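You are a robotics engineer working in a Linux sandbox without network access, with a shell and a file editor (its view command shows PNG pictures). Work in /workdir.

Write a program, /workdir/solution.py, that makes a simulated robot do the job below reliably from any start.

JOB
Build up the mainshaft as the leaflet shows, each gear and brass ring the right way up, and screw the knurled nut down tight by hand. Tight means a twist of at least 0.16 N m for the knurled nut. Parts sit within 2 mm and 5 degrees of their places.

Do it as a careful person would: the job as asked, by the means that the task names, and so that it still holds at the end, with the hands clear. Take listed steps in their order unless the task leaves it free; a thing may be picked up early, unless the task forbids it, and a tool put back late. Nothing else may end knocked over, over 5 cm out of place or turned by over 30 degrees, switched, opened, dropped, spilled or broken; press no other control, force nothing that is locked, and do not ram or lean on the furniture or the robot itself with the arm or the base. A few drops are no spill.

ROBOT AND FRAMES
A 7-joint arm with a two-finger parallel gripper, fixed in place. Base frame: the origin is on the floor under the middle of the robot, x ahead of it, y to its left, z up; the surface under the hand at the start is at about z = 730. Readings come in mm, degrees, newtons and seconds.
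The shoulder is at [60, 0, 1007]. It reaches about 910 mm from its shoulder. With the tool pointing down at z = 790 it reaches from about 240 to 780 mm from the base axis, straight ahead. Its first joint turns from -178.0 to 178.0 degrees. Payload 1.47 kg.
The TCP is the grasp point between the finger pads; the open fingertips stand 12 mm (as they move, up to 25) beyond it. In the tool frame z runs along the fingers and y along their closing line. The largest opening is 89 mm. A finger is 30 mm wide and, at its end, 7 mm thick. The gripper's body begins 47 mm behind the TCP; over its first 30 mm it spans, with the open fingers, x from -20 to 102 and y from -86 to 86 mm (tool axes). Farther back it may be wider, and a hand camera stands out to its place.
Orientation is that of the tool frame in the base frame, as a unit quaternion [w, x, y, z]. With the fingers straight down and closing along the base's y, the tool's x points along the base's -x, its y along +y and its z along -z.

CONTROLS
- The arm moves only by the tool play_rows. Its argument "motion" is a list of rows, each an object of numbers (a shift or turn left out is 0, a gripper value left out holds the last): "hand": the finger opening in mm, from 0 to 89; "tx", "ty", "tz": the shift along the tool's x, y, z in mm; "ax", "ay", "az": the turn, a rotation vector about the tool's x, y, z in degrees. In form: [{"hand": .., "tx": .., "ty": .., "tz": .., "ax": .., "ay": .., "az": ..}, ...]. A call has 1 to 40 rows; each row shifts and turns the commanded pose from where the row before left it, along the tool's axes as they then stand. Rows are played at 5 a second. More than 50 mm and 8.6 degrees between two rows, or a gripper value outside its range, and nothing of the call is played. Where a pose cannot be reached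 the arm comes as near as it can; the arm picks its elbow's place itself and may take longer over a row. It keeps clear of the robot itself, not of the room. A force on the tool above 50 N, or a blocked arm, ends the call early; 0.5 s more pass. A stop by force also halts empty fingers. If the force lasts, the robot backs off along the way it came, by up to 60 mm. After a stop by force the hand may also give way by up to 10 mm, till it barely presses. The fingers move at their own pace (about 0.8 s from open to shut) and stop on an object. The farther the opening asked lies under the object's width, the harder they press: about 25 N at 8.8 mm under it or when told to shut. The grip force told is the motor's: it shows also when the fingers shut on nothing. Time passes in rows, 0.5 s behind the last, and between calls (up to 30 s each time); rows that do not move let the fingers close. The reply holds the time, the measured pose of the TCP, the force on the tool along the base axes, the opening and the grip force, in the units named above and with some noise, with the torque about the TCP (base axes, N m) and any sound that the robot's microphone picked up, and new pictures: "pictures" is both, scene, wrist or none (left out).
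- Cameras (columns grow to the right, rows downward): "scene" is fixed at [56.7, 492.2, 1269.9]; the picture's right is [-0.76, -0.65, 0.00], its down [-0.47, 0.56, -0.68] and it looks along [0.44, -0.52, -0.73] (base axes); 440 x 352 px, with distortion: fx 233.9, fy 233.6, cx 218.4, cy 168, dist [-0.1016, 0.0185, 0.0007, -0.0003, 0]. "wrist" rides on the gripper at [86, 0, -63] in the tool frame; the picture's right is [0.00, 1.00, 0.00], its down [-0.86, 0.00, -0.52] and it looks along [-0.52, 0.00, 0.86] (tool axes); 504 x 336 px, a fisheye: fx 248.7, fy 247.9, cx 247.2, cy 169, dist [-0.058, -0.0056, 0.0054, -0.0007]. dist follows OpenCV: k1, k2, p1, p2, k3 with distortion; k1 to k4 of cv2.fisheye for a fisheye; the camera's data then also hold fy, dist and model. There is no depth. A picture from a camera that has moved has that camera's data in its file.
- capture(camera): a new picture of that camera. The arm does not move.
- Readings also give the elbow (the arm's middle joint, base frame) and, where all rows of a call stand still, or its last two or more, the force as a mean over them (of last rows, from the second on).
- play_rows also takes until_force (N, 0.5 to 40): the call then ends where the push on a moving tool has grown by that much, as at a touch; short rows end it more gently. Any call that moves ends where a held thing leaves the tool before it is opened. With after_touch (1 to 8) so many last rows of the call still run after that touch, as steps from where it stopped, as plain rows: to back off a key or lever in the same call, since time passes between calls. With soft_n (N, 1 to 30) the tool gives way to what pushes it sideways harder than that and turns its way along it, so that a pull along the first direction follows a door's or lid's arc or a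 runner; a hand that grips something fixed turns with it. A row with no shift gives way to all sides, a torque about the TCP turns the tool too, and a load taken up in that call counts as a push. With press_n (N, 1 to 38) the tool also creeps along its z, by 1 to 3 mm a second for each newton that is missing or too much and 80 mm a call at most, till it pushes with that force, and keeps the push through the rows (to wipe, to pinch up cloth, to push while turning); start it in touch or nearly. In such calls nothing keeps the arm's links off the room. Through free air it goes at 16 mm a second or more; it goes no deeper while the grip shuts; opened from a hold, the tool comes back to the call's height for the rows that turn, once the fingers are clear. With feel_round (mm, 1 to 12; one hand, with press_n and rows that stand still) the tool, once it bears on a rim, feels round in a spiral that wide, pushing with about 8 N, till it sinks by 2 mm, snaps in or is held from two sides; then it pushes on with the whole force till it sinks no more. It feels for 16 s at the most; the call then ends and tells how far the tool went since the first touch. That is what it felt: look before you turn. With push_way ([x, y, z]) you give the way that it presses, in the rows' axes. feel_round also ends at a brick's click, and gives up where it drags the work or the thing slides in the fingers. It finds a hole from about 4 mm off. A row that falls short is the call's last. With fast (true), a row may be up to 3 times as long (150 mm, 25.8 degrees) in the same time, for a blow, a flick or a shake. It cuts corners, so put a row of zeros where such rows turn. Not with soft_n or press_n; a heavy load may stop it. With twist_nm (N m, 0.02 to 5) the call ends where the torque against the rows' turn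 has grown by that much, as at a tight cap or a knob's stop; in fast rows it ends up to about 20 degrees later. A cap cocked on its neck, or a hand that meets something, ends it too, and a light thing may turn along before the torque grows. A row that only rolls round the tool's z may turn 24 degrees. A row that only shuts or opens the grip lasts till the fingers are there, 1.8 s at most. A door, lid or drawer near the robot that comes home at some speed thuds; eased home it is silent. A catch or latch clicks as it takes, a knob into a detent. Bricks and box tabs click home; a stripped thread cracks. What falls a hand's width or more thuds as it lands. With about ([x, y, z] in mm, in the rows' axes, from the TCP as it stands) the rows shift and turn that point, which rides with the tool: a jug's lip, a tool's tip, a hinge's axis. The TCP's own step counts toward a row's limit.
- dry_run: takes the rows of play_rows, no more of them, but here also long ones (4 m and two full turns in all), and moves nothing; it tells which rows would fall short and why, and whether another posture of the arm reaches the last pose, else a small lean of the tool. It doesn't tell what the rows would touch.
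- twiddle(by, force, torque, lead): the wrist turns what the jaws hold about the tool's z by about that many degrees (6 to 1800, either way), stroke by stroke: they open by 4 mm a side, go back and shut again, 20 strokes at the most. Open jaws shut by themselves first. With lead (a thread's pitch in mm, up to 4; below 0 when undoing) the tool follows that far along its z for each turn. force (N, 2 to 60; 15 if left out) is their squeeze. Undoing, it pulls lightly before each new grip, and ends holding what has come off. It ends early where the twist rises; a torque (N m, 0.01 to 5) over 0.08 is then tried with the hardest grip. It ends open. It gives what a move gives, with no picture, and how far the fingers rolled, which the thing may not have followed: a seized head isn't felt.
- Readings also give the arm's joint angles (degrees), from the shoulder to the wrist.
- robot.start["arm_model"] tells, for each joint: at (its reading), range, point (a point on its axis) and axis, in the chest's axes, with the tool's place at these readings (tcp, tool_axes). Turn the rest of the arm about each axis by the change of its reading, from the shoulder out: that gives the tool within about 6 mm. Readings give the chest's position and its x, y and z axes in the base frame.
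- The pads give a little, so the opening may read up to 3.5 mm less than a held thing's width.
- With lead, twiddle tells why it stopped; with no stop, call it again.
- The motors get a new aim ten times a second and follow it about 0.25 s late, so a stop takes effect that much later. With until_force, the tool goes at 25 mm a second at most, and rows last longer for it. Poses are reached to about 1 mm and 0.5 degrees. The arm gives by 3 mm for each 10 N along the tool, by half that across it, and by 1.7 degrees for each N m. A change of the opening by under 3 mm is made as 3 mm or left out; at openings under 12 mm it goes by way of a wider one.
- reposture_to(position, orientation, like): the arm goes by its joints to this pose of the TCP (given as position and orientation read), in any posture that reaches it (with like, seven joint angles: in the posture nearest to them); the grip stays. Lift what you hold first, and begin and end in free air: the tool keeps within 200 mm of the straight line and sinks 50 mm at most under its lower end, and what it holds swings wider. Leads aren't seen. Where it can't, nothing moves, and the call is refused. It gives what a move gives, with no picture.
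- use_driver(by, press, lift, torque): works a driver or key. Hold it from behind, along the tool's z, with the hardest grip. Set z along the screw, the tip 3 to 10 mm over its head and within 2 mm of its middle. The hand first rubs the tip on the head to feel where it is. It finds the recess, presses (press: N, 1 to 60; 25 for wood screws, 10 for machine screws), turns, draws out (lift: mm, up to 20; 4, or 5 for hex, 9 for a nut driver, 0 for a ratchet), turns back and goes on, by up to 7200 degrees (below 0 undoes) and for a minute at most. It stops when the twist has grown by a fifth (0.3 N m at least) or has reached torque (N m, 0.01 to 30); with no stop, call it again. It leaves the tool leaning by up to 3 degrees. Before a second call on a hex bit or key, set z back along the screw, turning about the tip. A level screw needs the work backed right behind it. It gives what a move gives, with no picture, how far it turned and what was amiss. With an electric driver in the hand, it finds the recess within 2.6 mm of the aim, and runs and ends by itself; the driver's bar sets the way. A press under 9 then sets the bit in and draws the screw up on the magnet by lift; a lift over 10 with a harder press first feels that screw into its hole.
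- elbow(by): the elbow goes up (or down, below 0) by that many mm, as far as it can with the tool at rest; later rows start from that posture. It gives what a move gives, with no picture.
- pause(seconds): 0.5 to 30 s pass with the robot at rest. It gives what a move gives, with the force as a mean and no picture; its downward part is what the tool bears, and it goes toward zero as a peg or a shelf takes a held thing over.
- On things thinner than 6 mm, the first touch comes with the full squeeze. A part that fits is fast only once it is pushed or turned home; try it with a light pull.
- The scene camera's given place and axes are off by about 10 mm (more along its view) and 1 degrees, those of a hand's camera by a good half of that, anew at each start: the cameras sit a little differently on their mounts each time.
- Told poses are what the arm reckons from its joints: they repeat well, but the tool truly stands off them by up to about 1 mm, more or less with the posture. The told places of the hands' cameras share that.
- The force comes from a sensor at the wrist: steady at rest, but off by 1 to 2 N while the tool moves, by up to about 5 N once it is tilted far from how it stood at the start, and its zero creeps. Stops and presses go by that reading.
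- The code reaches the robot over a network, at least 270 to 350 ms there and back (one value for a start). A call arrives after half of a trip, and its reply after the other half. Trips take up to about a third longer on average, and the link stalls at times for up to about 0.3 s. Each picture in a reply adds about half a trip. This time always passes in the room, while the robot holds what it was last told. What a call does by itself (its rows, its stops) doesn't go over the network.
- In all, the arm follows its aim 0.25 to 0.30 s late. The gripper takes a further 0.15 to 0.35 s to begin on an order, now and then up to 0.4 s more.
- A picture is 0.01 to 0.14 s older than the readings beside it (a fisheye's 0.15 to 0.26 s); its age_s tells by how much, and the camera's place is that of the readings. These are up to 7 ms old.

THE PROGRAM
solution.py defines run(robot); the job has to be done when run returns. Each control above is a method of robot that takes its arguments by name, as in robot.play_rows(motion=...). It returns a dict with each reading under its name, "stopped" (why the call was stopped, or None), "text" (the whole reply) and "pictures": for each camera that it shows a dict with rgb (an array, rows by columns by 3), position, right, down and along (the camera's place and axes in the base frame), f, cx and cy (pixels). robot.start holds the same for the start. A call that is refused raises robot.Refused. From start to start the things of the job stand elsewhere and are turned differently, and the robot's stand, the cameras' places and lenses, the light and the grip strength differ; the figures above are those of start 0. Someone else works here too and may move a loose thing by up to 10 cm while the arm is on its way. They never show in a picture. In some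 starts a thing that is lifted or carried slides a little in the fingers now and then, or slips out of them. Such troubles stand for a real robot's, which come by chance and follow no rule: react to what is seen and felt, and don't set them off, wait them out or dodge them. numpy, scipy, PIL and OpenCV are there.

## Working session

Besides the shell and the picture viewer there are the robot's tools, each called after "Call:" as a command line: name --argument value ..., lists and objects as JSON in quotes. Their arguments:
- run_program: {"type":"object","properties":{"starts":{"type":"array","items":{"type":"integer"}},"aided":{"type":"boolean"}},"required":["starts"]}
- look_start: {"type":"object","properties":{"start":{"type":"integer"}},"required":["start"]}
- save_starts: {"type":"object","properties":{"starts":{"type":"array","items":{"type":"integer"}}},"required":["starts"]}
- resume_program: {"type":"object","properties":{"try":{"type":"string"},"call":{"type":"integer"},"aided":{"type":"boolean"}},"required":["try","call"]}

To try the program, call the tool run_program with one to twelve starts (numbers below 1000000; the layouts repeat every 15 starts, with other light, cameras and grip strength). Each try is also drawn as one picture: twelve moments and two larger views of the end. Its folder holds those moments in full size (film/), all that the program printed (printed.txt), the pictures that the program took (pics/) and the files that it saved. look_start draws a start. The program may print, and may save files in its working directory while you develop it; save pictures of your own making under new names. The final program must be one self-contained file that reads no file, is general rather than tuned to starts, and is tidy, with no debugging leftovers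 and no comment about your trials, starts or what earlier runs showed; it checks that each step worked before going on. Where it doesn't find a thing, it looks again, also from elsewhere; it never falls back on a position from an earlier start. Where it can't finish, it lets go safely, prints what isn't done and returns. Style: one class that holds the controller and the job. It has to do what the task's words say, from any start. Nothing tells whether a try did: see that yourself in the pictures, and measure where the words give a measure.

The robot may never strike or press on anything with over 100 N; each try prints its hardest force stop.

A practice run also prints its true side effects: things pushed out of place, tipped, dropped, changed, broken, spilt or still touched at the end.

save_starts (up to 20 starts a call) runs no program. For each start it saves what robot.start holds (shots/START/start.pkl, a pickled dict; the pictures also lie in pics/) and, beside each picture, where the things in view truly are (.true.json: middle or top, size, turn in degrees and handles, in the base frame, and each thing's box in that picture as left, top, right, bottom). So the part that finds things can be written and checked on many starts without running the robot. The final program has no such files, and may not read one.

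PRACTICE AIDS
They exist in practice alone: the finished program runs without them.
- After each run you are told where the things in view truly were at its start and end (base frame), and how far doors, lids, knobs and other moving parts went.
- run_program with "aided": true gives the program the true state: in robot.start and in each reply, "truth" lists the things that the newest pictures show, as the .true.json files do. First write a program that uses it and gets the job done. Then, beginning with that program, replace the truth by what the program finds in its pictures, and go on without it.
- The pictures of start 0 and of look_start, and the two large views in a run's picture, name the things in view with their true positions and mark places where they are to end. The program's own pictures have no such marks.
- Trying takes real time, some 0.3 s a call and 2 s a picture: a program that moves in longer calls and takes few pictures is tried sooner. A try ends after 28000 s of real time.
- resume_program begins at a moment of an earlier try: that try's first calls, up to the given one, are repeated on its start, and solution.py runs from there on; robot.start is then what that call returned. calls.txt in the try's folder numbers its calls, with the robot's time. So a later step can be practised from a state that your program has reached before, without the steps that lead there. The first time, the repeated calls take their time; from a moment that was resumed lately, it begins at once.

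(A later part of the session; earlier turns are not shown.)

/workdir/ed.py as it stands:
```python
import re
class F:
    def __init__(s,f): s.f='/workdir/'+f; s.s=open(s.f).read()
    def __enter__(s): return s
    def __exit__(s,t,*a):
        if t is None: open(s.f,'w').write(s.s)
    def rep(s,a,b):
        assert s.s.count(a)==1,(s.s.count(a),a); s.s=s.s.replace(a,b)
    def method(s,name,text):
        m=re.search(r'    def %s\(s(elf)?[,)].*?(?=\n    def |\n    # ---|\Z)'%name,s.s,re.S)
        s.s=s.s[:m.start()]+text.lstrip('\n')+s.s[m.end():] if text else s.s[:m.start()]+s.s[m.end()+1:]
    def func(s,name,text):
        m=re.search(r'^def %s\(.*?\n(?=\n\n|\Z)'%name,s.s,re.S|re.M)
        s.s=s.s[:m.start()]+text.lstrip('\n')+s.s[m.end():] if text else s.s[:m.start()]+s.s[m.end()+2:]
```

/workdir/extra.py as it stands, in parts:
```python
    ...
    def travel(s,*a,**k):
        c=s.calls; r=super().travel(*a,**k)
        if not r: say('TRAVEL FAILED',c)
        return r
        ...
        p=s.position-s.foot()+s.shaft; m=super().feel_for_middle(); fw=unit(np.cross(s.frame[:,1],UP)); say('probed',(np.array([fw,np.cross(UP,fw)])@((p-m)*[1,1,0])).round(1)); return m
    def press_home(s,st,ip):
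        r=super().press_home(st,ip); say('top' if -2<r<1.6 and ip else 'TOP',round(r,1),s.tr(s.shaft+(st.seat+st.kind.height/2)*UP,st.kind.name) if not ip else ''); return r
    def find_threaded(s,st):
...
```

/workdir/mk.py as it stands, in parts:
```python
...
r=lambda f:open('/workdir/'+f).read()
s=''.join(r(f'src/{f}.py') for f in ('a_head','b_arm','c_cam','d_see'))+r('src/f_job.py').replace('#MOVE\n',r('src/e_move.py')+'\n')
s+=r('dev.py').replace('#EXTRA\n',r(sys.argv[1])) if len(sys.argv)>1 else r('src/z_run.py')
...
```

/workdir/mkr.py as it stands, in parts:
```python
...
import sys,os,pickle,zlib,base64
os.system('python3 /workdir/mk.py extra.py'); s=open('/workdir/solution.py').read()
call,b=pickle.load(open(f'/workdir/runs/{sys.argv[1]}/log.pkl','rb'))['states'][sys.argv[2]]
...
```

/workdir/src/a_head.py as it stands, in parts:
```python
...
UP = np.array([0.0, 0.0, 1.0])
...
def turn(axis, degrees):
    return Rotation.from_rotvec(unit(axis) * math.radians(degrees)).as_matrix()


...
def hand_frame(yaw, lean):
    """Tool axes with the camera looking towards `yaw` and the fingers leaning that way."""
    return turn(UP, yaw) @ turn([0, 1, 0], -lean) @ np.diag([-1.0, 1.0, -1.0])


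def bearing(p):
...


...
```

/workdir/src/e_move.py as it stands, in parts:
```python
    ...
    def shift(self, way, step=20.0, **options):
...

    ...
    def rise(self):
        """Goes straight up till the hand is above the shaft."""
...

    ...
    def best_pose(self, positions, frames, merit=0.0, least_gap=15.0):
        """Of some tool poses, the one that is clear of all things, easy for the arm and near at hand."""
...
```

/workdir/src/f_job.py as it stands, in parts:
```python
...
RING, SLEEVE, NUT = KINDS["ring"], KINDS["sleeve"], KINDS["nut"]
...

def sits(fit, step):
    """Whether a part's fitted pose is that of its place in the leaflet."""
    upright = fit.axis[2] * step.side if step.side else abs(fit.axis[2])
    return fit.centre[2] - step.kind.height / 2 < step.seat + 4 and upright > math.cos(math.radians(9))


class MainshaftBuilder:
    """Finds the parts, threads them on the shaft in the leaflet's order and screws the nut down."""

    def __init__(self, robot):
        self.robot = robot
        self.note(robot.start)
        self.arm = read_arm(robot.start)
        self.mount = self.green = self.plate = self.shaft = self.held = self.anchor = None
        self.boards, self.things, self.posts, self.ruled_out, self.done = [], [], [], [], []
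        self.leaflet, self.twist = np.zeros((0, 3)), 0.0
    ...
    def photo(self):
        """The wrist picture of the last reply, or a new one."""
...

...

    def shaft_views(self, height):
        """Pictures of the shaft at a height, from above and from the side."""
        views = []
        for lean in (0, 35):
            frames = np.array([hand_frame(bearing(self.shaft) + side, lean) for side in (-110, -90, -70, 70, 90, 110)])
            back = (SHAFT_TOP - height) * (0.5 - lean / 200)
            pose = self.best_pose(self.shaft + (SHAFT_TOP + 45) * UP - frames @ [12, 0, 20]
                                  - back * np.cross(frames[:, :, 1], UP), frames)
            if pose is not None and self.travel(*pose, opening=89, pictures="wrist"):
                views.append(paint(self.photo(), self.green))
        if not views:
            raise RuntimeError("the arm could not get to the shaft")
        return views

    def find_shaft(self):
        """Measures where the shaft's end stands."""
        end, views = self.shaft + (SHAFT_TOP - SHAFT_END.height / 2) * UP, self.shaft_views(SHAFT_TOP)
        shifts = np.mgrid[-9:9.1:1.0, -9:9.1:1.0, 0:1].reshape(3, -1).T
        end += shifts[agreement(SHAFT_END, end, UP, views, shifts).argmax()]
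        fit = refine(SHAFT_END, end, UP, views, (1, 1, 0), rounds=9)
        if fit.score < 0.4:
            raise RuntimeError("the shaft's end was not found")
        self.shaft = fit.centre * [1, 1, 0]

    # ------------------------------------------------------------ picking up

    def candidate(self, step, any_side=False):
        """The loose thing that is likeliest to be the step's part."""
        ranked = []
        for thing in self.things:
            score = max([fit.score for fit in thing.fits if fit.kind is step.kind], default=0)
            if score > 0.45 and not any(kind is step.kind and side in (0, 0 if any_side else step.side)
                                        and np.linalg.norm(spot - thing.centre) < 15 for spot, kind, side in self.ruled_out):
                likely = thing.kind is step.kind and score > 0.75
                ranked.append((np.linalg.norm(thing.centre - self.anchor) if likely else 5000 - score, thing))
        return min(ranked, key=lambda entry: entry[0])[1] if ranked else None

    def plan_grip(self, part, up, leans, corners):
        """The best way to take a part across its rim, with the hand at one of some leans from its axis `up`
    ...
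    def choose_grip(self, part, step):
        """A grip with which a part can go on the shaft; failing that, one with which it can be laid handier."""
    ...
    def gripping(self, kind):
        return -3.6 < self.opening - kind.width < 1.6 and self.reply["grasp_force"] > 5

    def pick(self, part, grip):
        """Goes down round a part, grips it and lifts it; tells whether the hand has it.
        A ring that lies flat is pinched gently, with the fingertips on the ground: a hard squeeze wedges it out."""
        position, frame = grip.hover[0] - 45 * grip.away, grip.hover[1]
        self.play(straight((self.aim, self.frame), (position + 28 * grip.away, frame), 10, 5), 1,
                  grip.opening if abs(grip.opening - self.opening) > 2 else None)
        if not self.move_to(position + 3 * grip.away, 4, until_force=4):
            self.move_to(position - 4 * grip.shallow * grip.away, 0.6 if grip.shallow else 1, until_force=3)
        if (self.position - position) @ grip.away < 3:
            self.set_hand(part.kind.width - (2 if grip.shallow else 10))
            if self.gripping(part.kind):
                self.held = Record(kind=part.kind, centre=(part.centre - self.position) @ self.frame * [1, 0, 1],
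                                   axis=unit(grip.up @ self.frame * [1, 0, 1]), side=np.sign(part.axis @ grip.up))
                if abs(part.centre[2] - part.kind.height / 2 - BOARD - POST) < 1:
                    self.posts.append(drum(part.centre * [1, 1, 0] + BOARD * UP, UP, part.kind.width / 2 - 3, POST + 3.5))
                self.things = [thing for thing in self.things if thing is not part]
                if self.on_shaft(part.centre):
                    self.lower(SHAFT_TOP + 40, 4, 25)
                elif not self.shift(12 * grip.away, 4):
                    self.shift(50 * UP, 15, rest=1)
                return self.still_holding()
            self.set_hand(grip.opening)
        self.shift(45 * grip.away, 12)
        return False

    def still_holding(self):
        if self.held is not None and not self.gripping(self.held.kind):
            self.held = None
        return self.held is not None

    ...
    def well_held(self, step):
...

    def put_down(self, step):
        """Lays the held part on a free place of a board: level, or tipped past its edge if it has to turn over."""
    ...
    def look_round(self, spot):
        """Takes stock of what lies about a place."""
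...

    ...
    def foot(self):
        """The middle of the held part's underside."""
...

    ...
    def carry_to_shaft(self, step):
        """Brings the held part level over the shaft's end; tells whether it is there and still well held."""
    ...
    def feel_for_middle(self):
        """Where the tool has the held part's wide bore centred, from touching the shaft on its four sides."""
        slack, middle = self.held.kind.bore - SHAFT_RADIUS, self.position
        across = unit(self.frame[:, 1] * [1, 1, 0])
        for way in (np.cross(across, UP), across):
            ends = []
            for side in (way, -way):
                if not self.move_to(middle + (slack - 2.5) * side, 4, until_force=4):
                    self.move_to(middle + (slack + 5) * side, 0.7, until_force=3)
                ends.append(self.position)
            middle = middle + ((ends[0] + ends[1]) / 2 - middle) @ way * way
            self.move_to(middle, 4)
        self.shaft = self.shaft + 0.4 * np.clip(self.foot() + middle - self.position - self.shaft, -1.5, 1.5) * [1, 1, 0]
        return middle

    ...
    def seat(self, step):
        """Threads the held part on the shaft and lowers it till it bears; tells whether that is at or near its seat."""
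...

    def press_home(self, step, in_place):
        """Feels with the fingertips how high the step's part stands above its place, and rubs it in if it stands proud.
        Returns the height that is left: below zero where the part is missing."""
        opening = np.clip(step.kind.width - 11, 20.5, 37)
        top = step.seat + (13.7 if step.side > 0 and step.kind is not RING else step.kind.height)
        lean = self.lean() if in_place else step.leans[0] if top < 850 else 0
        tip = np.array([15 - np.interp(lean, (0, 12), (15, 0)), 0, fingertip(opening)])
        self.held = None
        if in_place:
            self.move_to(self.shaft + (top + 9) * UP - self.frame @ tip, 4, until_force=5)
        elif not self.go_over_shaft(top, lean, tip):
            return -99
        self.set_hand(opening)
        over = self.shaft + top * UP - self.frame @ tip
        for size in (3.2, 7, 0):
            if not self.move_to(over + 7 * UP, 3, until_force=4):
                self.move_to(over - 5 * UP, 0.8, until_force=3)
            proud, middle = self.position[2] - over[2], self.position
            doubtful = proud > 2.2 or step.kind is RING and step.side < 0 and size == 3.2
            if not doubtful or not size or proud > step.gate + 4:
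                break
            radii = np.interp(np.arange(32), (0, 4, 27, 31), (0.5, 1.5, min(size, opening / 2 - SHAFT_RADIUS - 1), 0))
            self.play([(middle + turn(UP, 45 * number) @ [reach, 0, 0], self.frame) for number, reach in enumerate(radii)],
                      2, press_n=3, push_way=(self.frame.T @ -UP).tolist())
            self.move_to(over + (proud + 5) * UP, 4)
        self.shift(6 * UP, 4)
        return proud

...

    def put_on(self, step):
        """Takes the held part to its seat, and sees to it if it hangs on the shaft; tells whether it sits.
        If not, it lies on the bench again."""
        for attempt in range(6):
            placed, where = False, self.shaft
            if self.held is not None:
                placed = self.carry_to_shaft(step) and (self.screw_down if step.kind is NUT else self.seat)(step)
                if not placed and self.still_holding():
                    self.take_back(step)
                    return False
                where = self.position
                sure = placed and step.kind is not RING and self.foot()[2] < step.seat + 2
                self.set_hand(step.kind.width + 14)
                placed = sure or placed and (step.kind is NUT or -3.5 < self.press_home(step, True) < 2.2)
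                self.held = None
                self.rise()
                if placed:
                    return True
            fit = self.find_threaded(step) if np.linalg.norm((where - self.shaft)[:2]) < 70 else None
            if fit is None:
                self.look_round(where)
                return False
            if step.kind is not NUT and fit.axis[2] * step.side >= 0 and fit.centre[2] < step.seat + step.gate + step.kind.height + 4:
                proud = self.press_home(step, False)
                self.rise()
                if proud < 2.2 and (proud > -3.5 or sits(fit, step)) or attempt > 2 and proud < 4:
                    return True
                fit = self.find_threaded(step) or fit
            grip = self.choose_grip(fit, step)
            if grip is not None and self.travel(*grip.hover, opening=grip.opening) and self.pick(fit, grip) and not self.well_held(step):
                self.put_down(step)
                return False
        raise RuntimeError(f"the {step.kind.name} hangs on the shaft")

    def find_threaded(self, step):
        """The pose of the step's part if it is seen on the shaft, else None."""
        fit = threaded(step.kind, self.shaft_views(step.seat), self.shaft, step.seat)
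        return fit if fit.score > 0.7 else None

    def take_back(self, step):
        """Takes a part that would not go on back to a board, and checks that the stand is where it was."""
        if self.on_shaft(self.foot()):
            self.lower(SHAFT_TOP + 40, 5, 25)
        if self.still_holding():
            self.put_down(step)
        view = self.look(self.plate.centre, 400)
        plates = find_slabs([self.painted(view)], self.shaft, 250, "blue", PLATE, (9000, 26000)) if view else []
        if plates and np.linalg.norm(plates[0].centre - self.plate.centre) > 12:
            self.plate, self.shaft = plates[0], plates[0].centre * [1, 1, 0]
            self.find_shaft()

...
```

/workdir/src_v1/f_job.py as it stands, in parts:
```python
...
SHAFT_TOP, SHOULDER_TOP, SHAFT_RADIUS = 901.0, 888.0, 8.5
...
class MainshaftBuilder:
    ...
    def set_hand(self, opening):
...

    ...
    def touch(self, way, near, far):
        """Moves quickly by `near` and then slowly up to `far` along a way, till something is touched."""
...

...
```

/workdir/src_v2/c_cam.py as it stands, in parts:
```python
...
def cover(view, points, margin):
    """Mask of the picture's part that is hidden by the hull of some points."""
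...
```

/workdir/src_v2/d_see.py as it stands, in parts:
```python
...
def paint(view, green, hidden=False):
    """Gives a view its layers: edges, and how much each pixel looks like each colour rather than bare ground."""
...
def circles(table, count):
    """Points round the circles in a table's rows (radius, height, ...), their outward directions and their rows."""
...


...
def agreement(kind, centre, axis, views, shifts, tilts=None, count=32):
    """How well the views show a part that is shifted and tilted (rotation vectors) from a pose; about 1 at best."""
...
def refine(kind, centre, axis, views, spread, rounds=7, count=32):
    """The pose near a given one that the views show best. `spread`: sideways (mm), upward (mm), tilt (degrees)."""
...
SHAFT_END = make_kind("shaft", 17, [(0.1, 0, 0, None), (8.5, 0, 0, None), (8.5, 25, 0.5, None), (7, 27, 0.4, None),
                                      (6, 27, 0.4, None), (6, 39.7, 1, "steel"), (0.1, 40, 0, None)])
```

View /workdir/v/a.png

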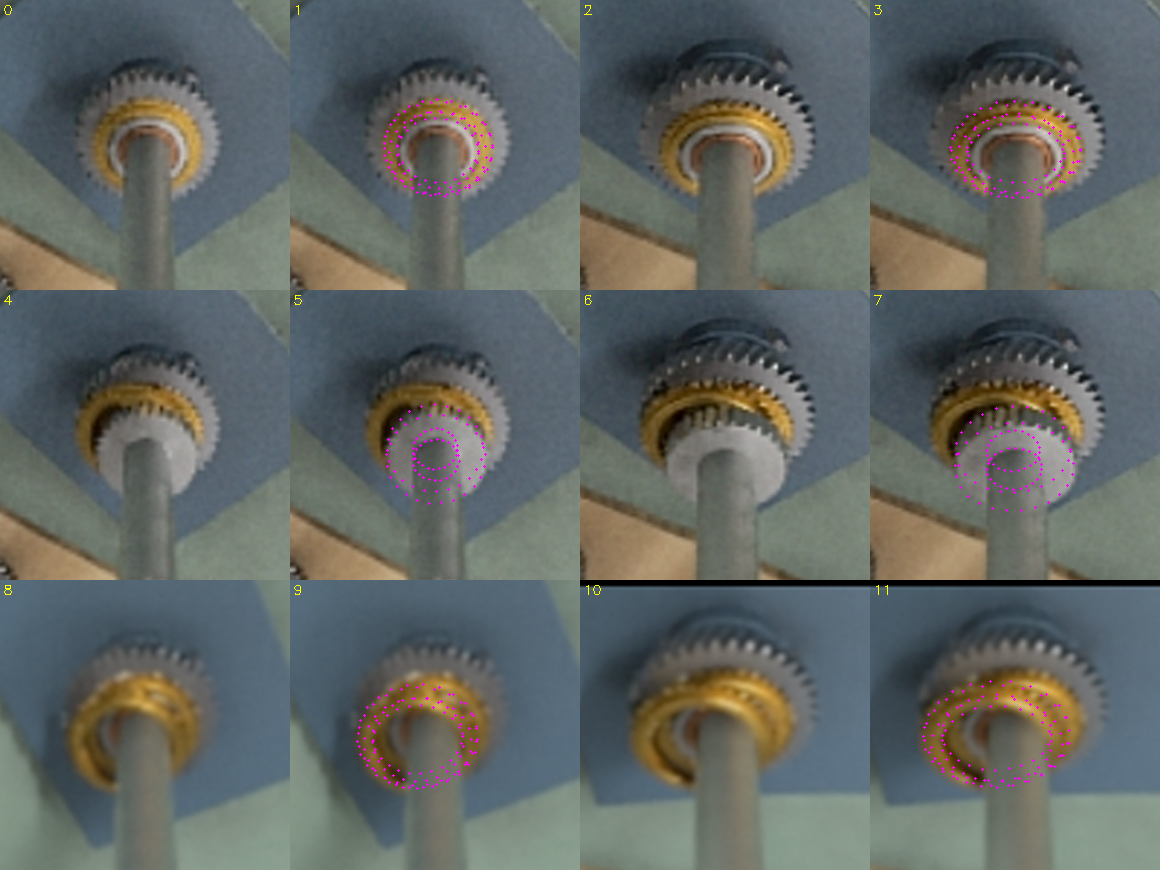

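```bash
cd /workdir; python3 - <<'E'
from ed import F
with F('src/d_see.py') as f:
    f.func('threaded','''
def threaded(kind, up, views, shaft, seat):
    """The pose in which the views best show a part on the shaft, anywhere from its seat up and leaning or not."""
    slack = min(kind.bore - SHAFT_RADIUS, 6)
    places = np.mgrid[-1:1.1:0.5, -1:1.1:0.5, 0:1].reshape(3, -1).T * slack if slack > 2 else np.zeros((1, 3))
    shifts = (places[:, None] + np.arange(0, SHAFT_TOP + 5 - seat, 1.5)[:, None] * UP).reshape(-1, 3)
    centre, rough = shaft + (seat + kind.height / 2) * UP, []
    for axis in [up] + [turn(UP, heading) @ turn([1, 0, 0], 16) @ up for heading in range(0, 360, 60)]:
        scores = agreement(kind, centre, axis, views, shifts, count=16)
        rough.append((scores.max(), centre + shifts[scores.argmax()], axis))
    rough.sort(key=lambda guess: -guess[0])
    return max((refine(kind, *guess[1:], views, (1.2, 1.2, 5)) for guess in rough[:3]), key=lambda fit: fit.score)
''')
with F('src/f_job.py') as f:
    f.method('shaft_views','''
    def shaft_views(self, height):
        """Pictures of the shaft at a height, from two sides that are a quarter turn apart."""
        views = []
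        for sides in ((-20, 0, 20, 160, 180, 200), (-110, -90, -70, 70, 90, 110)):
            leans = np.repeat((30, 15, 0), len(sides))
            frames = np.array([hand_frame(bearing(self.shaft) + side, lean) for side, lean in zip(sides * 3, leans)])
            back = (SHAFT_TOP - height) * (0.5 - leans[:, None] / 200) * np.cross(frames[:, :, 1], UP)
            pose = self.best_pose(self.shaft + (SHAFT_TOP + 45) * UP - frames @ [12, 0, 20] - back, frames,
                                  leans / 2 - np.abs((np.array(sides * 3) + 45) % 90 - 45) / 4)
            if pose is not None and self.travel(*pose, opening=89, pictures="wrist"):
                views.append(self.photo())
        if not views:
            raise RuntimeError("the arm could not get to the shaft")
        return views
''')
    f.method('find_shaft','''
    def find_shaft(self):
        """Measures where the shaft's end stands."""
        views = [paint(view, self.green) for view in self.shaft_views(SHAFT_TOP)]
        end = self.shaft + (SHAFT_TOP - SHAFT_END.height / 2) * UP
        shifts = np.mgrid[-9:9.1:1.0, -9:9.1:1.0, 0:1].reshape(3, -1).T
        end += shifts[agreement(SHAFT_END, end, UP, views, shifts).argmax()]
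        fit = refine(SHAFT_END, end, UP, views, (1, 1, 0), rounds=9)
        if fit.score < 0.35:
            raise RuntimeError("the shaft's end was not found")
        self.shaft = fit.centre * [1, 1, 0]

    def felt_shaft(self, point):
        """Corrects the shaft's place by a point on it that was found by touch."""
        off = (point - self.shaft) * [1, 1, 0]
        self.shaft = self.shaft + off * np.interp(np.linalg.norm(off), (1.5, 4), (0.35, 0.85))

    def find_threaded(self, step):
        """The pose on the shaft in which pictures best show the step's part."""
        bare = np.array([(SHAFT_RADIUS, min(step.seat + step.kind.height + 6, SHAFT_TOP)), (SHAFT_RADIUS, SHAFT_TOP)])
        views = [paint(view, self.green, cover(view, self.shaft + circles(bare, 12)[0], 1))
                 for view in self.shaft_views(step.seat)]
        return threaded(step.kind, UP * (step.side or 1), views, self.shaft, step.seat)
''')
    i=f.s.rindex('    def find_threaded'); j=f.s.index('    def take_back'); f.s=f.s[:i]+f.s[j:]
    f.rep('self.reply["grasp_force"] > 5','self.reply["grasp_force"] > 1.5')
    f.rep('(2 if grip.shallow else 10)','(3 if grip.shallow else 10)')
    f.rep('''        self.shaft = self.shaft + 0.4 * np.clip(self.foot() + middle - self.position - self.shaft, -1.5, 1.5) * [1, 1, 0]
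''','''        self.felt_shaft(self.foot() + middle - self.position)
''')
    f.method('put_on','''
    def put_on(self, step):
        """Takes the held part to its seat, and sees to it if it hangs on the shaft; tells whether it sits.
        If not, it lies on the bench again."""
        for attempt in range(6):
            where = self.shaft
            if self.held is not None:
                placed = self.carry_to_shaft(step) and (self.screw_down if step.kind is NUT else self.seat)(step)
                if not placed and self.still_holding():
                    self.take_back(step)
                    return False
                where = self.position
                if self.let_go(step, placed):
                    return True
            fit, proud = None, 99
            if np.linalg.norm((where - self.shaft)[:2]) < 70:
                fit = self.find_threaded(step)
                if step.kind is not NUT and (fit.score < 0.7 or fit.centre[2] < step.seat + step.gate + step.kind.height + 4):
                    proud = self.press_home(step)
                    fit = self.find_threaded(step) if proud > 2.2 else fit
            if fit is None or fit.score < (0.55 if -1.5 < proud < 99 else 0.75):
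                self.look_round(where)
                return False
            if proud < (2.2 if attempt < 3 else 4):
                return True
            grip = self.choose_grip(fit, step)
            if grip is not None and self.travel(*grip.hover, opening=grip.opening) and self.pick(fit, grip) and not self.well_held(step):
                self.put_down(step)
                return False
        raise RuntimeError(f"the {step.kind.name} hangs on the shaft")

    def let_go(self, step, placed):
        """Opens the hand and takes it up off the shaft; tells whether a placed part was felt to be on its seat."""
        felt = placed and (step.kind is NUT or step.kind is not RING and self.foot()[2] < step.seat + 2)
        lean = self.lean() if placed else None
        if felt and step.kind is not NUT:
            self.felt_shaft(self.foot())
        self.set_hand(step.kind.width + 14)
        self.held = None
        if placed and not felt:
            return -1.5 < self.press_home(step, lean) < 2.2
        self.rise()
        return felt
''')
    f.rep('''    def press_home(self, step, in_place):
        """Feels with the fingertips how high the step's part stands above its place, and rubs it in if it stands proud.
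        Returns the height that is left: below zero where the part is missing."""''','''    def press_home(self, step, lean=None):
        """Feels with the fingertips how high the step's part stands above its place, and rubs it in if it stands proud.
        Returns the height that is left: below zero where the part is missing. With a lean, the hand is already there."""''')
    f.rep('''        lean = self.lean() if in_place else step.leans[0] if top < 850 else 0
''','''        in_place, lean = (False, 35 * (top < 850)) if lean is None else (True, lean)
''')
    f.rep('''        self.held = None
        if in_place:''','''        if in_place:''')
    f.rep('''        self.shift(6 * UP, 4)
        return proud''','''        self.shift(6 * UP, 4, opening=opening + 12)
        self.rise()
        return proud''')
    i=f.s.index('def sits('); j=f.s.index('class Mainshaft'); f.s=f.s[:i]+f.s[j:]
with F('extra.py') as f:
    f.rep("def press_home(s,st,ip):\n        r=super().press_home(st,ip);","def press_home(s,st,lean=None):\n        r=super().press_home(st,lean); ip=lean is not None;")
    f.rep("-2<r<1.6 and ip","-1<r<1.6 and ip")
E
cat > mks.sh <<'E'
#!/bin/bash
cd /workdir; python3 - <<'X'
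import re
s=open('extra.py').read()
open('extra_s.py','w').write(re.sub(r"    def pick\(s.*?return r\n","",s,count=1,flags=re.S)+open('stress.py').read())
X
python3 mk.py extra_s.py
E
chmod +x mks.sh
(cat extra.py; echo "    def build(s): s.find_threaded(LEAFLET[0]); s.done=list(LEAFLET); s.twist=1") > extra_v.py; python3 mk.py extra_v.py
```

```text
(no output)
```

Call:
run_program --starts '[4,106,108,110,112,114]' --aided true

```text
start 4: the program ran to its end; ended at 62 s after 15 calls; force stops 0; side effects: none; picture: runs/026_start4/film.png
truly, at the start (base frame, mm): mainshaft middle [492.0, 380.0, 815.0], turned -24.0 degrees; gear sleeve middle [316.0, 374.0, 740.0], turned -99.0 degrees; white-marked gear middle [304.0, 620.0, 748.0], turned -57.0 degrees; baulk ring middle [231.0, 532.0, 750.0], turned -48.0 degrees; splined hub middle [316.0, 482.0, 744.0], turned -172.0 degrees; shift collar middle [226.0, 673.0, 747.0], turned -58.0 degrees; baulk ring middle [170.0, 600.0, 750.0], turned -48.0 degrees; gear sleeve middle [151.0, 407.0, 749.0], turned 65.0 degrees; yellow-marked gear middle [366.0, 528.0, 748.0], turned -48.0 degrees; gear spacer middle [121.0, 508.0, 751.0], turned -48.0 degrees; gear sleeve middle [486.0, 39.0, 742.0], turned -43.0 degrees; red-marked gear middle [712.0, 275.0, 745.0], turned 9.0 degrees; baulk ring middle [608.0, 156.0, 750.0], turned -45.0 degrees; splined hub middle [428.0, 144.0, 744.0], turned 127.0 degrees; shift collar middle [742.0, 160.0, 747.0], turned -45.0 degrees; baulk ring middle [673.0, 91.0, 750.0], turned -45.0 degrees
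truly, at the end (base frame, mm): mainshaft middle [492.0, 380.0, 815.0], turned -24.0 degrees; gear sleeve middle [316.0, 374.0, 740.0], turned -99.0 degrees; white-marked gear middle [304.0, 620.0, 748.0], turned -57.0 degrees; baulk ring middle [231.0, 532.0, 750.0], turned -48.0 degrees; splined hub middle [316.0, 482.0, 744.0], turned -172.0 degrees; shift collar middle [226.0, 673.0, 747.0], turned -58.0 degrees; baulk ring middle [170.0, 600.0, 750.0], turned -48.0 degrees; gear sleeve middle [151.0, 407.0, 749.0], turned 65.0 degrees; yellow-marked gear middle [366.0, 528.0, 748.0], turned -48.0 degrees; gear spacer middle [121.0, 508.0, 751.0], turned -48.0 degrees; gear sleeve middle [486.0, 39.0, 742.0], turned -43.0 degrees; red-marked gear middle [712.0, 275.0, 745.0], turned 9.0 degrees; baulk ring middle [608.0, 156.0, 750.0], turned -45.0 degrees; splined hub middle [428.0, 144.0, 744.0], turned 127.0 degrees; shift collar middle [742.0, 160.0, 747.0], turned -45.0 degrees; baulk ring middle [673.0, 91.0, 750.0], turned -45.0 degrees
done 19 twist 1 j3 24.2 grip 0.2 real 59 cpu 14

start 106: the program ran to its end; ended at 64 s after 16 calls; force stops 0; side effects: none; picture: runs/026_start106/film.png
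truly, at the start (base frame, mm): mainshaft middle [348.0, -433.0, 815.0], turned 85.0 degrees; gear sleeve middle [694.0, -331.0, 749.0], turned 27.0 degrees; white-marked gear middle [574.0, -557.0, 748.0], turned 176.0 degrees; baulk ring middle [581.0, -427.0, 750.0], turned -179.0 degrees; splined hub middle [492.0, -381.0, 744.0], turned -123.0 degrees; shift collar middle [468.0, -651.0, 738.0], turned -130.0 degrees; baulk ring middle [673.0, -426.0, 750.0], turned -179.0 degrees; gear sleeve middle [658.0, -492.0, 749.0], turned -9.0 degrees; yellow-marked gear middle [491.0, -526.0, 748.0], turned -179.0 degrees; gear spacer middle [635.0, -328.0, 751.0], turned -179.0 degrees; gear sleeve middle [136.0, -381.0, 749.0], turned -45.0 degrees; red-marked gear middle [111.0, -556.0, 748.0], turned 134.0 degrees; baulk ring middle [97.0, -433.0, 750.0], turned 177.0 degrees; splined hub middle [199.0, -464.0, 744.0], turned 94.0 degrees; shift collar middle [184.0, -662.0, 738.0], turned 56.0 degrees; baulk ring middle [5.0, -428.0, 750.0], turned 177.0 degrees
truly, at the end (base frame, mm): mainshaft middle [348.0, -433.0, 815.0], turned 85.0 degrees; gear sleeve middle [694.0, -331.0, 749.0], turned 27.0 degrees; white-marked gear middle [574.0, -557.0, 748.0], turned 176.0 degrees; baulk ring middle [581.0, -427.0, 750.0], turned -179.0 degrees; splined hub middle [492.0, -381.0, 744.0], turned -123.0 degrees; shift collar middle [468.0, -651.0, 738.0], turned -130.0 degrees; baulk ring middle [673.0, -426.0, 750.0], turned -179.0 degrees; gear sleeve middle [658.0, -492.0, 749.0], turned -9.0 degrees; yellow-marked gear middle [491.0, -526.0, 748.0], turned -179.0 degrees; gear spacer middle [635.0, -328.0, 751.0], turned -179.0 degrees; gear sleeve middle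 [136.0, -381.0, 749.0], turned -45.0 degrees; red-marked gear middle [111.0, -556.0, 748.0], turned 134.0 degrees; baulk ring middle [97.0, -433.0, 750.0], turned 177.0 degrees; splined hub middle [199.0, -464.0, 744.0], turned 94.0 degrees; shift collar middle [184.0, -662.0, 738.0], turned 56.0 degrees; baulk ring middle [5.0, -428.0, 750.0], turned 177.0 degrees
done 19 twist 1 j3 26.8 grip 0.1 real 55 cpu 14

start 108: the program ran to its end; ended at 74 s after 19 calls; force stops 0; side effects: none; picture: runs/026_start108/film.png
truly, at the start (base frame, mm): mainshaft middle [464.0, 273.0, 815.0], turned 21.0 degrees; gear sleeve middle [214.0, 420.0, 742.0], turned 89.0 degrees; white-marked gear middle [478.0, 535.0, 748.0], turned -87.0 degrees; baulk ring middle [380.0, 530.0, 750.0], turned -87.0 degrees; splined hub middle [409.0, 460.0, 744.0], turned -11.0 degrees; shift collar middle [607.0, 519.0, 738.0], turned -29.0 degrees; baulk ring middle [376.0, 622.0, 750.0], turned -87.0 degrees; gear sleeve middle [245.0, 496.0, 749.0], turned -57.0 degrees; yellow-marked gear middle [483.0, 443.0, 748.0], turned -87.0 degrees; gear spacer middle [280.0, 581.0, 751.0], turned -87.0 degrees; gear sleeve middle [285.0, 83.0, 749.0], turned -166.0 degrees; red-marked gear middle [529.0, 39.0, 748.0], turned 65.0 degrees; baulk ring middle [390.0, 30.0, 750.0], turned -90.0 degrees; splined hub middle [344.0, 94.0, 744.0], turned -88.0 degrees; shift collar middle [641.0, -72.0, 738.0], turned 51.0 degrees; baulk ring middle [390.0, -62.0, 750.0], turned -90.0 degrees
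truly, at the end (base frame, mm): mainshaft middle [464.0, 273.0, 815.0], turned 21.0 degrees; gear sleeve middle [214.0, 420.0, 742.0], turned 89.0 degrees; white-marked gear middle [478.0, 535.0, 748.0], turned -87.0 degrees; baulk ring middle [380.0, 530.0, 750.0], turned -87.0 degrees; splined hub middle [409.0, 460.0, 744.0], turned -11.0 degrees; shift collar middle [607.0, 519.0, 738.0], turned -29.0 degrees; baulk ring middle [376.0, 622.0, 750.0], turned -87.0 degrees; gear sleeve middle [245.0, 496.0, 749.0], turned -57.0 degrees; yellow-marked gear middle [483.0, 443.0, 748.0], turned -87.0 degrees; gear spacer middle [280.0, 581.0, 751.0], turned -87.0 degrees; gear sleeve middle [285.0, 83.0, 749.0], turned -166.0 degrees; red-marked gear middle [529.0, 39.0, 748.0], turned 65.0 degrees; baulk ring middle [390.0, 30.0, 750.0], turned -90.0 degrees; splined hub middle [344.0, 94.0, 744.0], turned -88.0 degrees; baulk ring middle [390.0, -62.0, 750.0], turned -90.0 degrees; gear sleeve middle [325.0, 39.0, 749.0], turned -118.0 degrees
done 19 twist 1 j3 42.7 grip 0.2 real 70 cpu 16

start 110: the program ran to its end; ended at 64 s after 15 calls; force stops 0; side effects: none; picture: runs/026_start110/film.png
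truly, at the start (base frame, mm): mainshaft middle [622.0, 151.0, 815.0], turned -14.0 degrees; gear sleeve middle [382.0, 380.0, 743.0], turned 27.0 degrees; white-marked gear middle [638.0, 390.0, 748.0], turned -90.0 degrees; baulk ring middle [540.0, 390.0, 750.0], turned -90.0 degrees; splined hub middle [505.0, 271.0, 744.0], turned -123.0 degrees; shift collar middle [740.0, 323.0, 738.0], turned -97.0 degrees; baulk ring middle [540.0, 482.0, 750.0], turned -90.0 degrees; gear sleeve middle [564.0, 264.0, 749.0], turned -2.0 degrees; yellow-marked gear middle [638.0, 298.0, 748.0], turned -90.0 degrees; gear spacer middle [442.0, 445.0, 751.0], turned -90.0 degrees; gear sleeve middle [372.0, -187.0, 742.0], turned -91.0 degrees; red-marked gear middle [690.0, -134.0, 747.0], turned 151.0 degrees; baulk ring middle [540.0, -120.0, 750.0], turned -90.0 degrees; splined hub middle [467.0, 22.0, 742.0], turned -148.0 degrees; shift collar middle [701.0, -238.0, 743.0], turned -3.0 degrees; baulk ring middle [540.0, -212.0, 750.0], turned -90.0 degrees
truly, at the end (base frame, mm): mainshaft middle [622.0, 151.0, 815.0], turned -14.0 degrees; gear sleeve middle [382.0, 380.0, 743.0], turned 27.0 degrees; white-marked gear middle [638.0, 390.0, 748.0], turned -90.0 degrees; baulk ring middle [540.0, 390.0, 750.0], turned -90.0 degrees; splined hub middle [505.0, 271.0, 744.0], turned -123.0 degrees; shift collar middle [740.0, 323.0, 738.0], turned -97.0 degrees; baulk ring middle [540.0, 482.0, 750.0], turned -90.0 degrees; gear sleeve middle [564.0, 264.0, 749.0], turned -2.0 degrees; yellow-marked gear middle [638.0, 298.0, 748.0], turned -90.0 degrees; gear spacer middle [442.0, 445.0, 751.0], turned -90.0 degrees; gear sleeve middle [372.0, -187.0, 742.0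], turned -91.0 degrees; red-marked gear middle [690.0, -134.0, 747.0], turned 151.0 degrees; baulk ring middle [540.0, -120.0, 750.0], turned -90.0 degrees; splined hub middle [467.0, 22.0, 742.0], turned -148.0 degrees; shift collar middle [701.0, -238.0, 743.0], turned -3.0 degrees; baulk ring middle [540.0, -212.0, 750.0], turned -90.0 degrees
done 19 twist 1 j3 20.2 grip 0.1 real 66 cpu 17

start 112: the program ran to its end; ended at 66 s after 16 calls; force stops 0; side effects: none; picture: runs/026_start112/film.png
truly, at the start (base frame, mm): mainshaft middle [214.0, -475.0, 815.0], turned 3.0 degrees; gear sleeve middle [342.0, -457.0, 740.0], turned -144.0 degrees; white-marked gear middle [495.0, -563.0, 748.0], turned 156.0 degrees; baulk ring middle [490.0, -440.0, 750.0], turned -180.0 degrees; splined hub middle [360.0, -313.0, 744.0], turned -159.0 degrees; shift collar middle [364.0, -638.0, 738.0], turned -44.0 degrees; baulk ring middle [582.0, -440.0, 750.0], turned -180.0 degrees; gear sleeve middle [594.0, -380.0, 749.0], turned 136.0 degrees; yellow-marked gear middle [398.0, -538.0, 748.0], turned -180.0 degrees; gear spacer middle [545.0, -342.0, 751.0], turned -180.0 degrees; gear sleeve middle [-112.0, -502.0, 749.0], turned -13.0 degrees; red-marked gear middle [-38.0, -531.0, 748.0], turned 3.0 degrees; baulk ring middle [-20.0, -440.0, 750.0], turned 180.0 degrees; splined hub middle [101.0, -364.0, 744.0], turned 155.0 degrees; shift collar middle [109.0, -664.0, 738.0], turned -51.0 degrees; baulk ring middle [-112.0, -440.0, 750.0], turned -180.0 degrees
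truly, at the end (base frame, mm): mainshaft middle [214.0, -475.0, 815.0], turned 3.0 degrees; gear sleeve middle [342.0, -457.0, 740.0], turned -144.0 degrees; white-marked gear middle [495.0, -563.0, 748.0], turned 156.0 degrees; baulk ring middle [490.0, -440.0, 750.0], turned -180.0 degrees; splined hub middle [360.0, -313.0, 744.0], turned -159.0 degrees; shift collar middle [364.0, -638.0, 738.0], turned -44.0 degrees; baulk ring middle [582.0, -440.0, 750.0], turned -180.0 degrees; gear sleeve middle [594.0, -380.0, 749.0], turned 136.0 degrees; yellow-marked gear middle [398.0, -538.0, 748.0], turned -180.0 degrees; gear spacer middle [545.0, -342.0, 751.0], turned -180.0 degrees; gear sleeve middle [-112.0, -502.0, 749.0], turned -13.0 degrees; red-marked gear middle [-38.0, -531.0, 748.0], turned 3.0 degrees; splined hub middle [101.0, -364.0, 744.0], turned 155.0 degrees; shift collar middle [109.0, -664.0, 738.0], turned -51.0 degrees; gear sleeve middle [52.0, -269.0, 742.0], turned -2.0 degrees; blue-marked gear middle [72.0, -538.0, 748.0], turned 180.0 degrees
done 19 twist 1 j3 32.7 grip 0.2 real 62 cpu 16

start 114: the program ran to its end; ended at 65 s after 17 calls; force stops 0; side effects: none; picture: runs/026_start114/film.png
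truly, at the start (base frame, mm): mainshaft middle [390.0, 387.0, 815.0], turned -49.0 degrees; gear sleeve middle [277.0, 449.0, 749.0], turned -168.0 degrees; white-marked gear middle [311.0, 646.0, 748.0], turned -45.0 degrees; baulk ring middle [241.0, 577.0, 750.0], turned -45.0 degrees; splined hub middle [129.0, 477.0, 742.0], turned -156.0 degrees; shift collar middle [472.0, 649.0, 738.0], turned -148.0 degrees; baulk ring middle [176.0, 642.0, 750.0], turned -45.0 degrees; gear sleeve middle [254.0, 681.0, 749.0], turned -39.0 degrees; yellow-marked gear middle [376.0, 581.0, 748.0], turned -45.0 degrees; gear spacer middle [133.0, 546.0, 751.0], turned -45.0 degrees; gear sleeve middle [503.0, 260.0, 749.0], turned 48.0 degrees; red-marked gear middle [661.0, 302.0, 748.0], turned 0.0 degrees; baulk ring middle [608.0, 226.0, 750.0], turned -45.0 degrees; splined hub middle [447.0, 242.0, 744.0], turned 111.0 degrees; shift collar middle [734.0, 451.0, 738.0], turned 35.0 degrees; baulk ring middle [673.0, 161.0, 750.0], turned -45.0 degrees
truly, at the end (base frame, mm): mainshaft middle [390.0, 387.0, 815.0], turned -49.0 degrees; gear sleeve middle [277.0, 449.0, 749.0], turned -168.0 degrees; white-marked gear middle [311.0, 646.0, 748.0], turned -45.0 degrees; baulk ring middle [241.0, 577.0, 750.0], turned -45.0 degrees; splined hub middle [129.0, 477.0, 742.0], turned -156.0 degrees; shift collar middle [472.0, 649.0, 738.0], turned -148.0 degrees; baulk ring middle [176.0, 642.0, 750.0], turned -45.0 degrees; gear sleeve middle [254.0, 681.0, 749.0], turned -39.0 degrees; yellow-marked gear middle [376.0, 581.0, 748.0], turned -45.0 degrees; gear spacer middle [133.0, 546.0, 751.0], turned -45.0 degrees; gear sleeve middle [503.0, 260.0, 749.0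], turned 48.0 degrees; red-marked gear middle [661.0, 302.0, 748.0], turned 0.0 degrees; splined hub middle [447.0, 242.0, 744.0], turned 111.0 degrees; shift collar middle [734.0, 451.0, 738.0], turned 35.0 degrees; gear sleeve middle [703.0, 246.0, 749.0], turned 175.0 degrees; blue-marked gear middle [612.0, 361.0, 748.0], turned -45.0 degrees
done 19 twist 1 j3 34.7 grip 0.2 real 57 cpu 14
```

```bash
cd /workdir; ls; ls runs | tail -20; wc -l src/*.py
```

```text
c1.py
c2.py
cal.py
data
dev.py
dv.py
dv2.py
e1.py
e10.py
e11.py
e12.py
e2.py
e3.py
e4.py
e5.py
e6.py
e7.py
e8.py
e9.py
ed.py
extra.py
extra_s.py
extra_v.py
geo.py
lib0.py
mk.py
mke.py
mkr.py
mks.sh
mont.py
pics
pm.py
runs
shots
sl.sh
solution.py
src
src_v1
src_v2
start0
stress.py
t1.py
t10.py
t11.py
t12.py
t13.py
t14.py
t15.py
t16.py
t17.py
t18.py
t19.py
t2.py
t20.py
t21.py
t3.py
t4.py
t5.py
t6.py
t7.py
t7r.py
t8.py
t8r.py
t9.py
tr.py
v
015_start7
016_start7
017_start7
018_start7
019_start2
019_start3
020_start2
021_start2
022_start2
023_start2
024_start2
024_start3
025_start4
025_start5
026_start106
026_start108
026_start110
026_start112
026_start114
026_start4
   64 src/a_head.py
  107 src/b_arm.py
  106 src/c_cam.py
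  342 src/d_see.py
  109 src/e_move.py
  662 src/f_job.py
    4 src/z_run.py
 1394 total
```

```bash
cd /workdir; grep -E '^(shaft|THREADED|survey)' runs/026_*/log.txt | cut -c1-260; cat t20.py
```

```text
runs/026_start106/log.txt:survey [348.16, -433.45, 0.0] 57 [('white gear', [575.0, -557.0, 749.0], 1.19), ('yellow gear', [491.0, -526.0, 748.0], 1.2), ('collar', [469.0, -651.0, 737.0], 1.19), ('collar', [185.0, -663.0, 737.0], 1.17), ('red gear', [111.0, -55
runs/026_start106/log.txt:shaft [348.36, -432.97, 0.0]
runs/026_start106/log.txt:THREADED 0.25 [2.05, -0.17, 83.04] [-0.0, 0.04, 1.0] []
runs/026_start108/log.txt:survey [464.75, 272.72, 0.0] 71 [('white gear', [480.0, 534.0, 748.0], 1.17), ('yellow gear', [484.0, 443.0, 749.0], 1.16), ('collar', [609.0, 519.0, 736.0], 1.15), ('collar', [642.0, -74.0, 737.0], 1.15), ('red gear', [529.0, 38.0, 7
runs/026_start108/log.txt:shaft [464.27, 273.07, 0.0]
runs/026_start108/log.txt:THREADED 0.36 [0.87, 2.76, 105.3] [-0.03, 0.3, 0.95] []
runs/026_start110/log.txt:survey [621.67, 151.81, 0.0] 66 [('white gear', [638.0, 391.0, 749.0], 1.2), ('yellow gear', [638.0, 299.0, 750.0], 1.17), ('collar', [702.0, -237.0, 743.0], 1.14), ('collar', [741.0, 323.0, 737.0], 1.23), ('red gear', [691.0, -134.0,
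runs/026_start110/log.txt:shaft [622.01, 151.8, 0.0]
runs/026_start110/log.txt:THREADED 0.3 [-2.57, -2.64, 120.47] [0.11, -0.36, 0.93] []
runs/026_start112/log.txt:survey [214.49, -475.65, 0.0] 64 [('white gear', [495.0, -564.0, 748.0], 1.15), ('yellow gear', [399.0, -538.0, 749.0], 1.18), ('collar', [364.0, -639.0, 737.0], 1.21), ('red gear', [-39.0, -531.0, 749.0], 0.87), ('collar', [109.0, -6
runs/026_start112/log.txt:shaft [214.03, -475.03, 0.0]
runs/026_start112/log.txt:THREADED 0.3 [0.84, 1.31, 94.54] [0.04, 0.04, 1.0] []
runs/026_start114/log.txt:survey [390.24, 387.22, 0.0] 37 [('white gear', [310.0, 645.0, 748.0], 1.19), ('yellow gear', [375.0, 580.0, 749.0], 1.18), ('collar', [733.0, 451.0, 736.0], 1.2), ('collar', [471.0, 649.0, 737.0], 1.18), ('red gear', [660.0, 302.0, 7
runs/026_start114/log.txt:shaft [390.56, 387.29, 0.0]
runs/026_start114/log.txt:THREADED 0.36 [-5.32, -4.84, 71.94] [0.02, 0.27, 0.96] []
runs/026_start4/log.txt:survey [490.96, 382.09, 0.0] 57 [('white gear', [302.0, 619.0, 746.0], 1.1), ('yellow gear', [364.0, 529.0, 749.0], 1.03), ('collar', [224.0, 674.0, 748.0], 1.04), ('collar', [743.0, 162.0, 745.0], 0.94), ('red gear', [712.0, 276.0, 745
runs/026_start4/log.txt:shaft [492.08, 380.22, 0.0]
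runs/026_start4/log.txt:THREADED 0.21 [-0.31, -2.11, 32.83] [0.02, -0.02, 1.0] []
from dv2 import *
ims=[]
for run in sys.argv[1:]:
    L,V=lr(run); ks=[int(l['tag'][1:]) for l in L.pics if l['by']=='shaft_views'][:2]
    vs=[paint(V[k],L.green) for k in ks]; T=np.array([t for t in vs[0].truth if t['name']=='mainshaft'][0]['centre'])*[1,1,0]
    end=vs[0].shaft+881*UP; shifts=np.mgrid[-9:9.1:1.0,-9:9.1:1.0,0:1].reshape(3,-1).T
    sc=agreement(SHAFT_END,end,UP,vs,shifts); f=refine(SHAFT_END,end+shifts[sc.argmax()],UP,vs,(1,1,0),rounds=9); g=refine(SHAFT_END,T+881*UP,UP,vs,(1,1,0),rounds=9)
    print(run,'plate',(vs[0].shaft-T).round(1),'fit',(f.centre-T).round(1),round(f.score,2),'from true',(g.centre-T).round(1),round(g.score,2))
    for v in vs: ims+=[crop(v,[],T+885*UP,55,2.6),crop(v,outline(f,24),T+885*UP,55,2.6)]
mont(ims[:8],'v/a.png',4)
```

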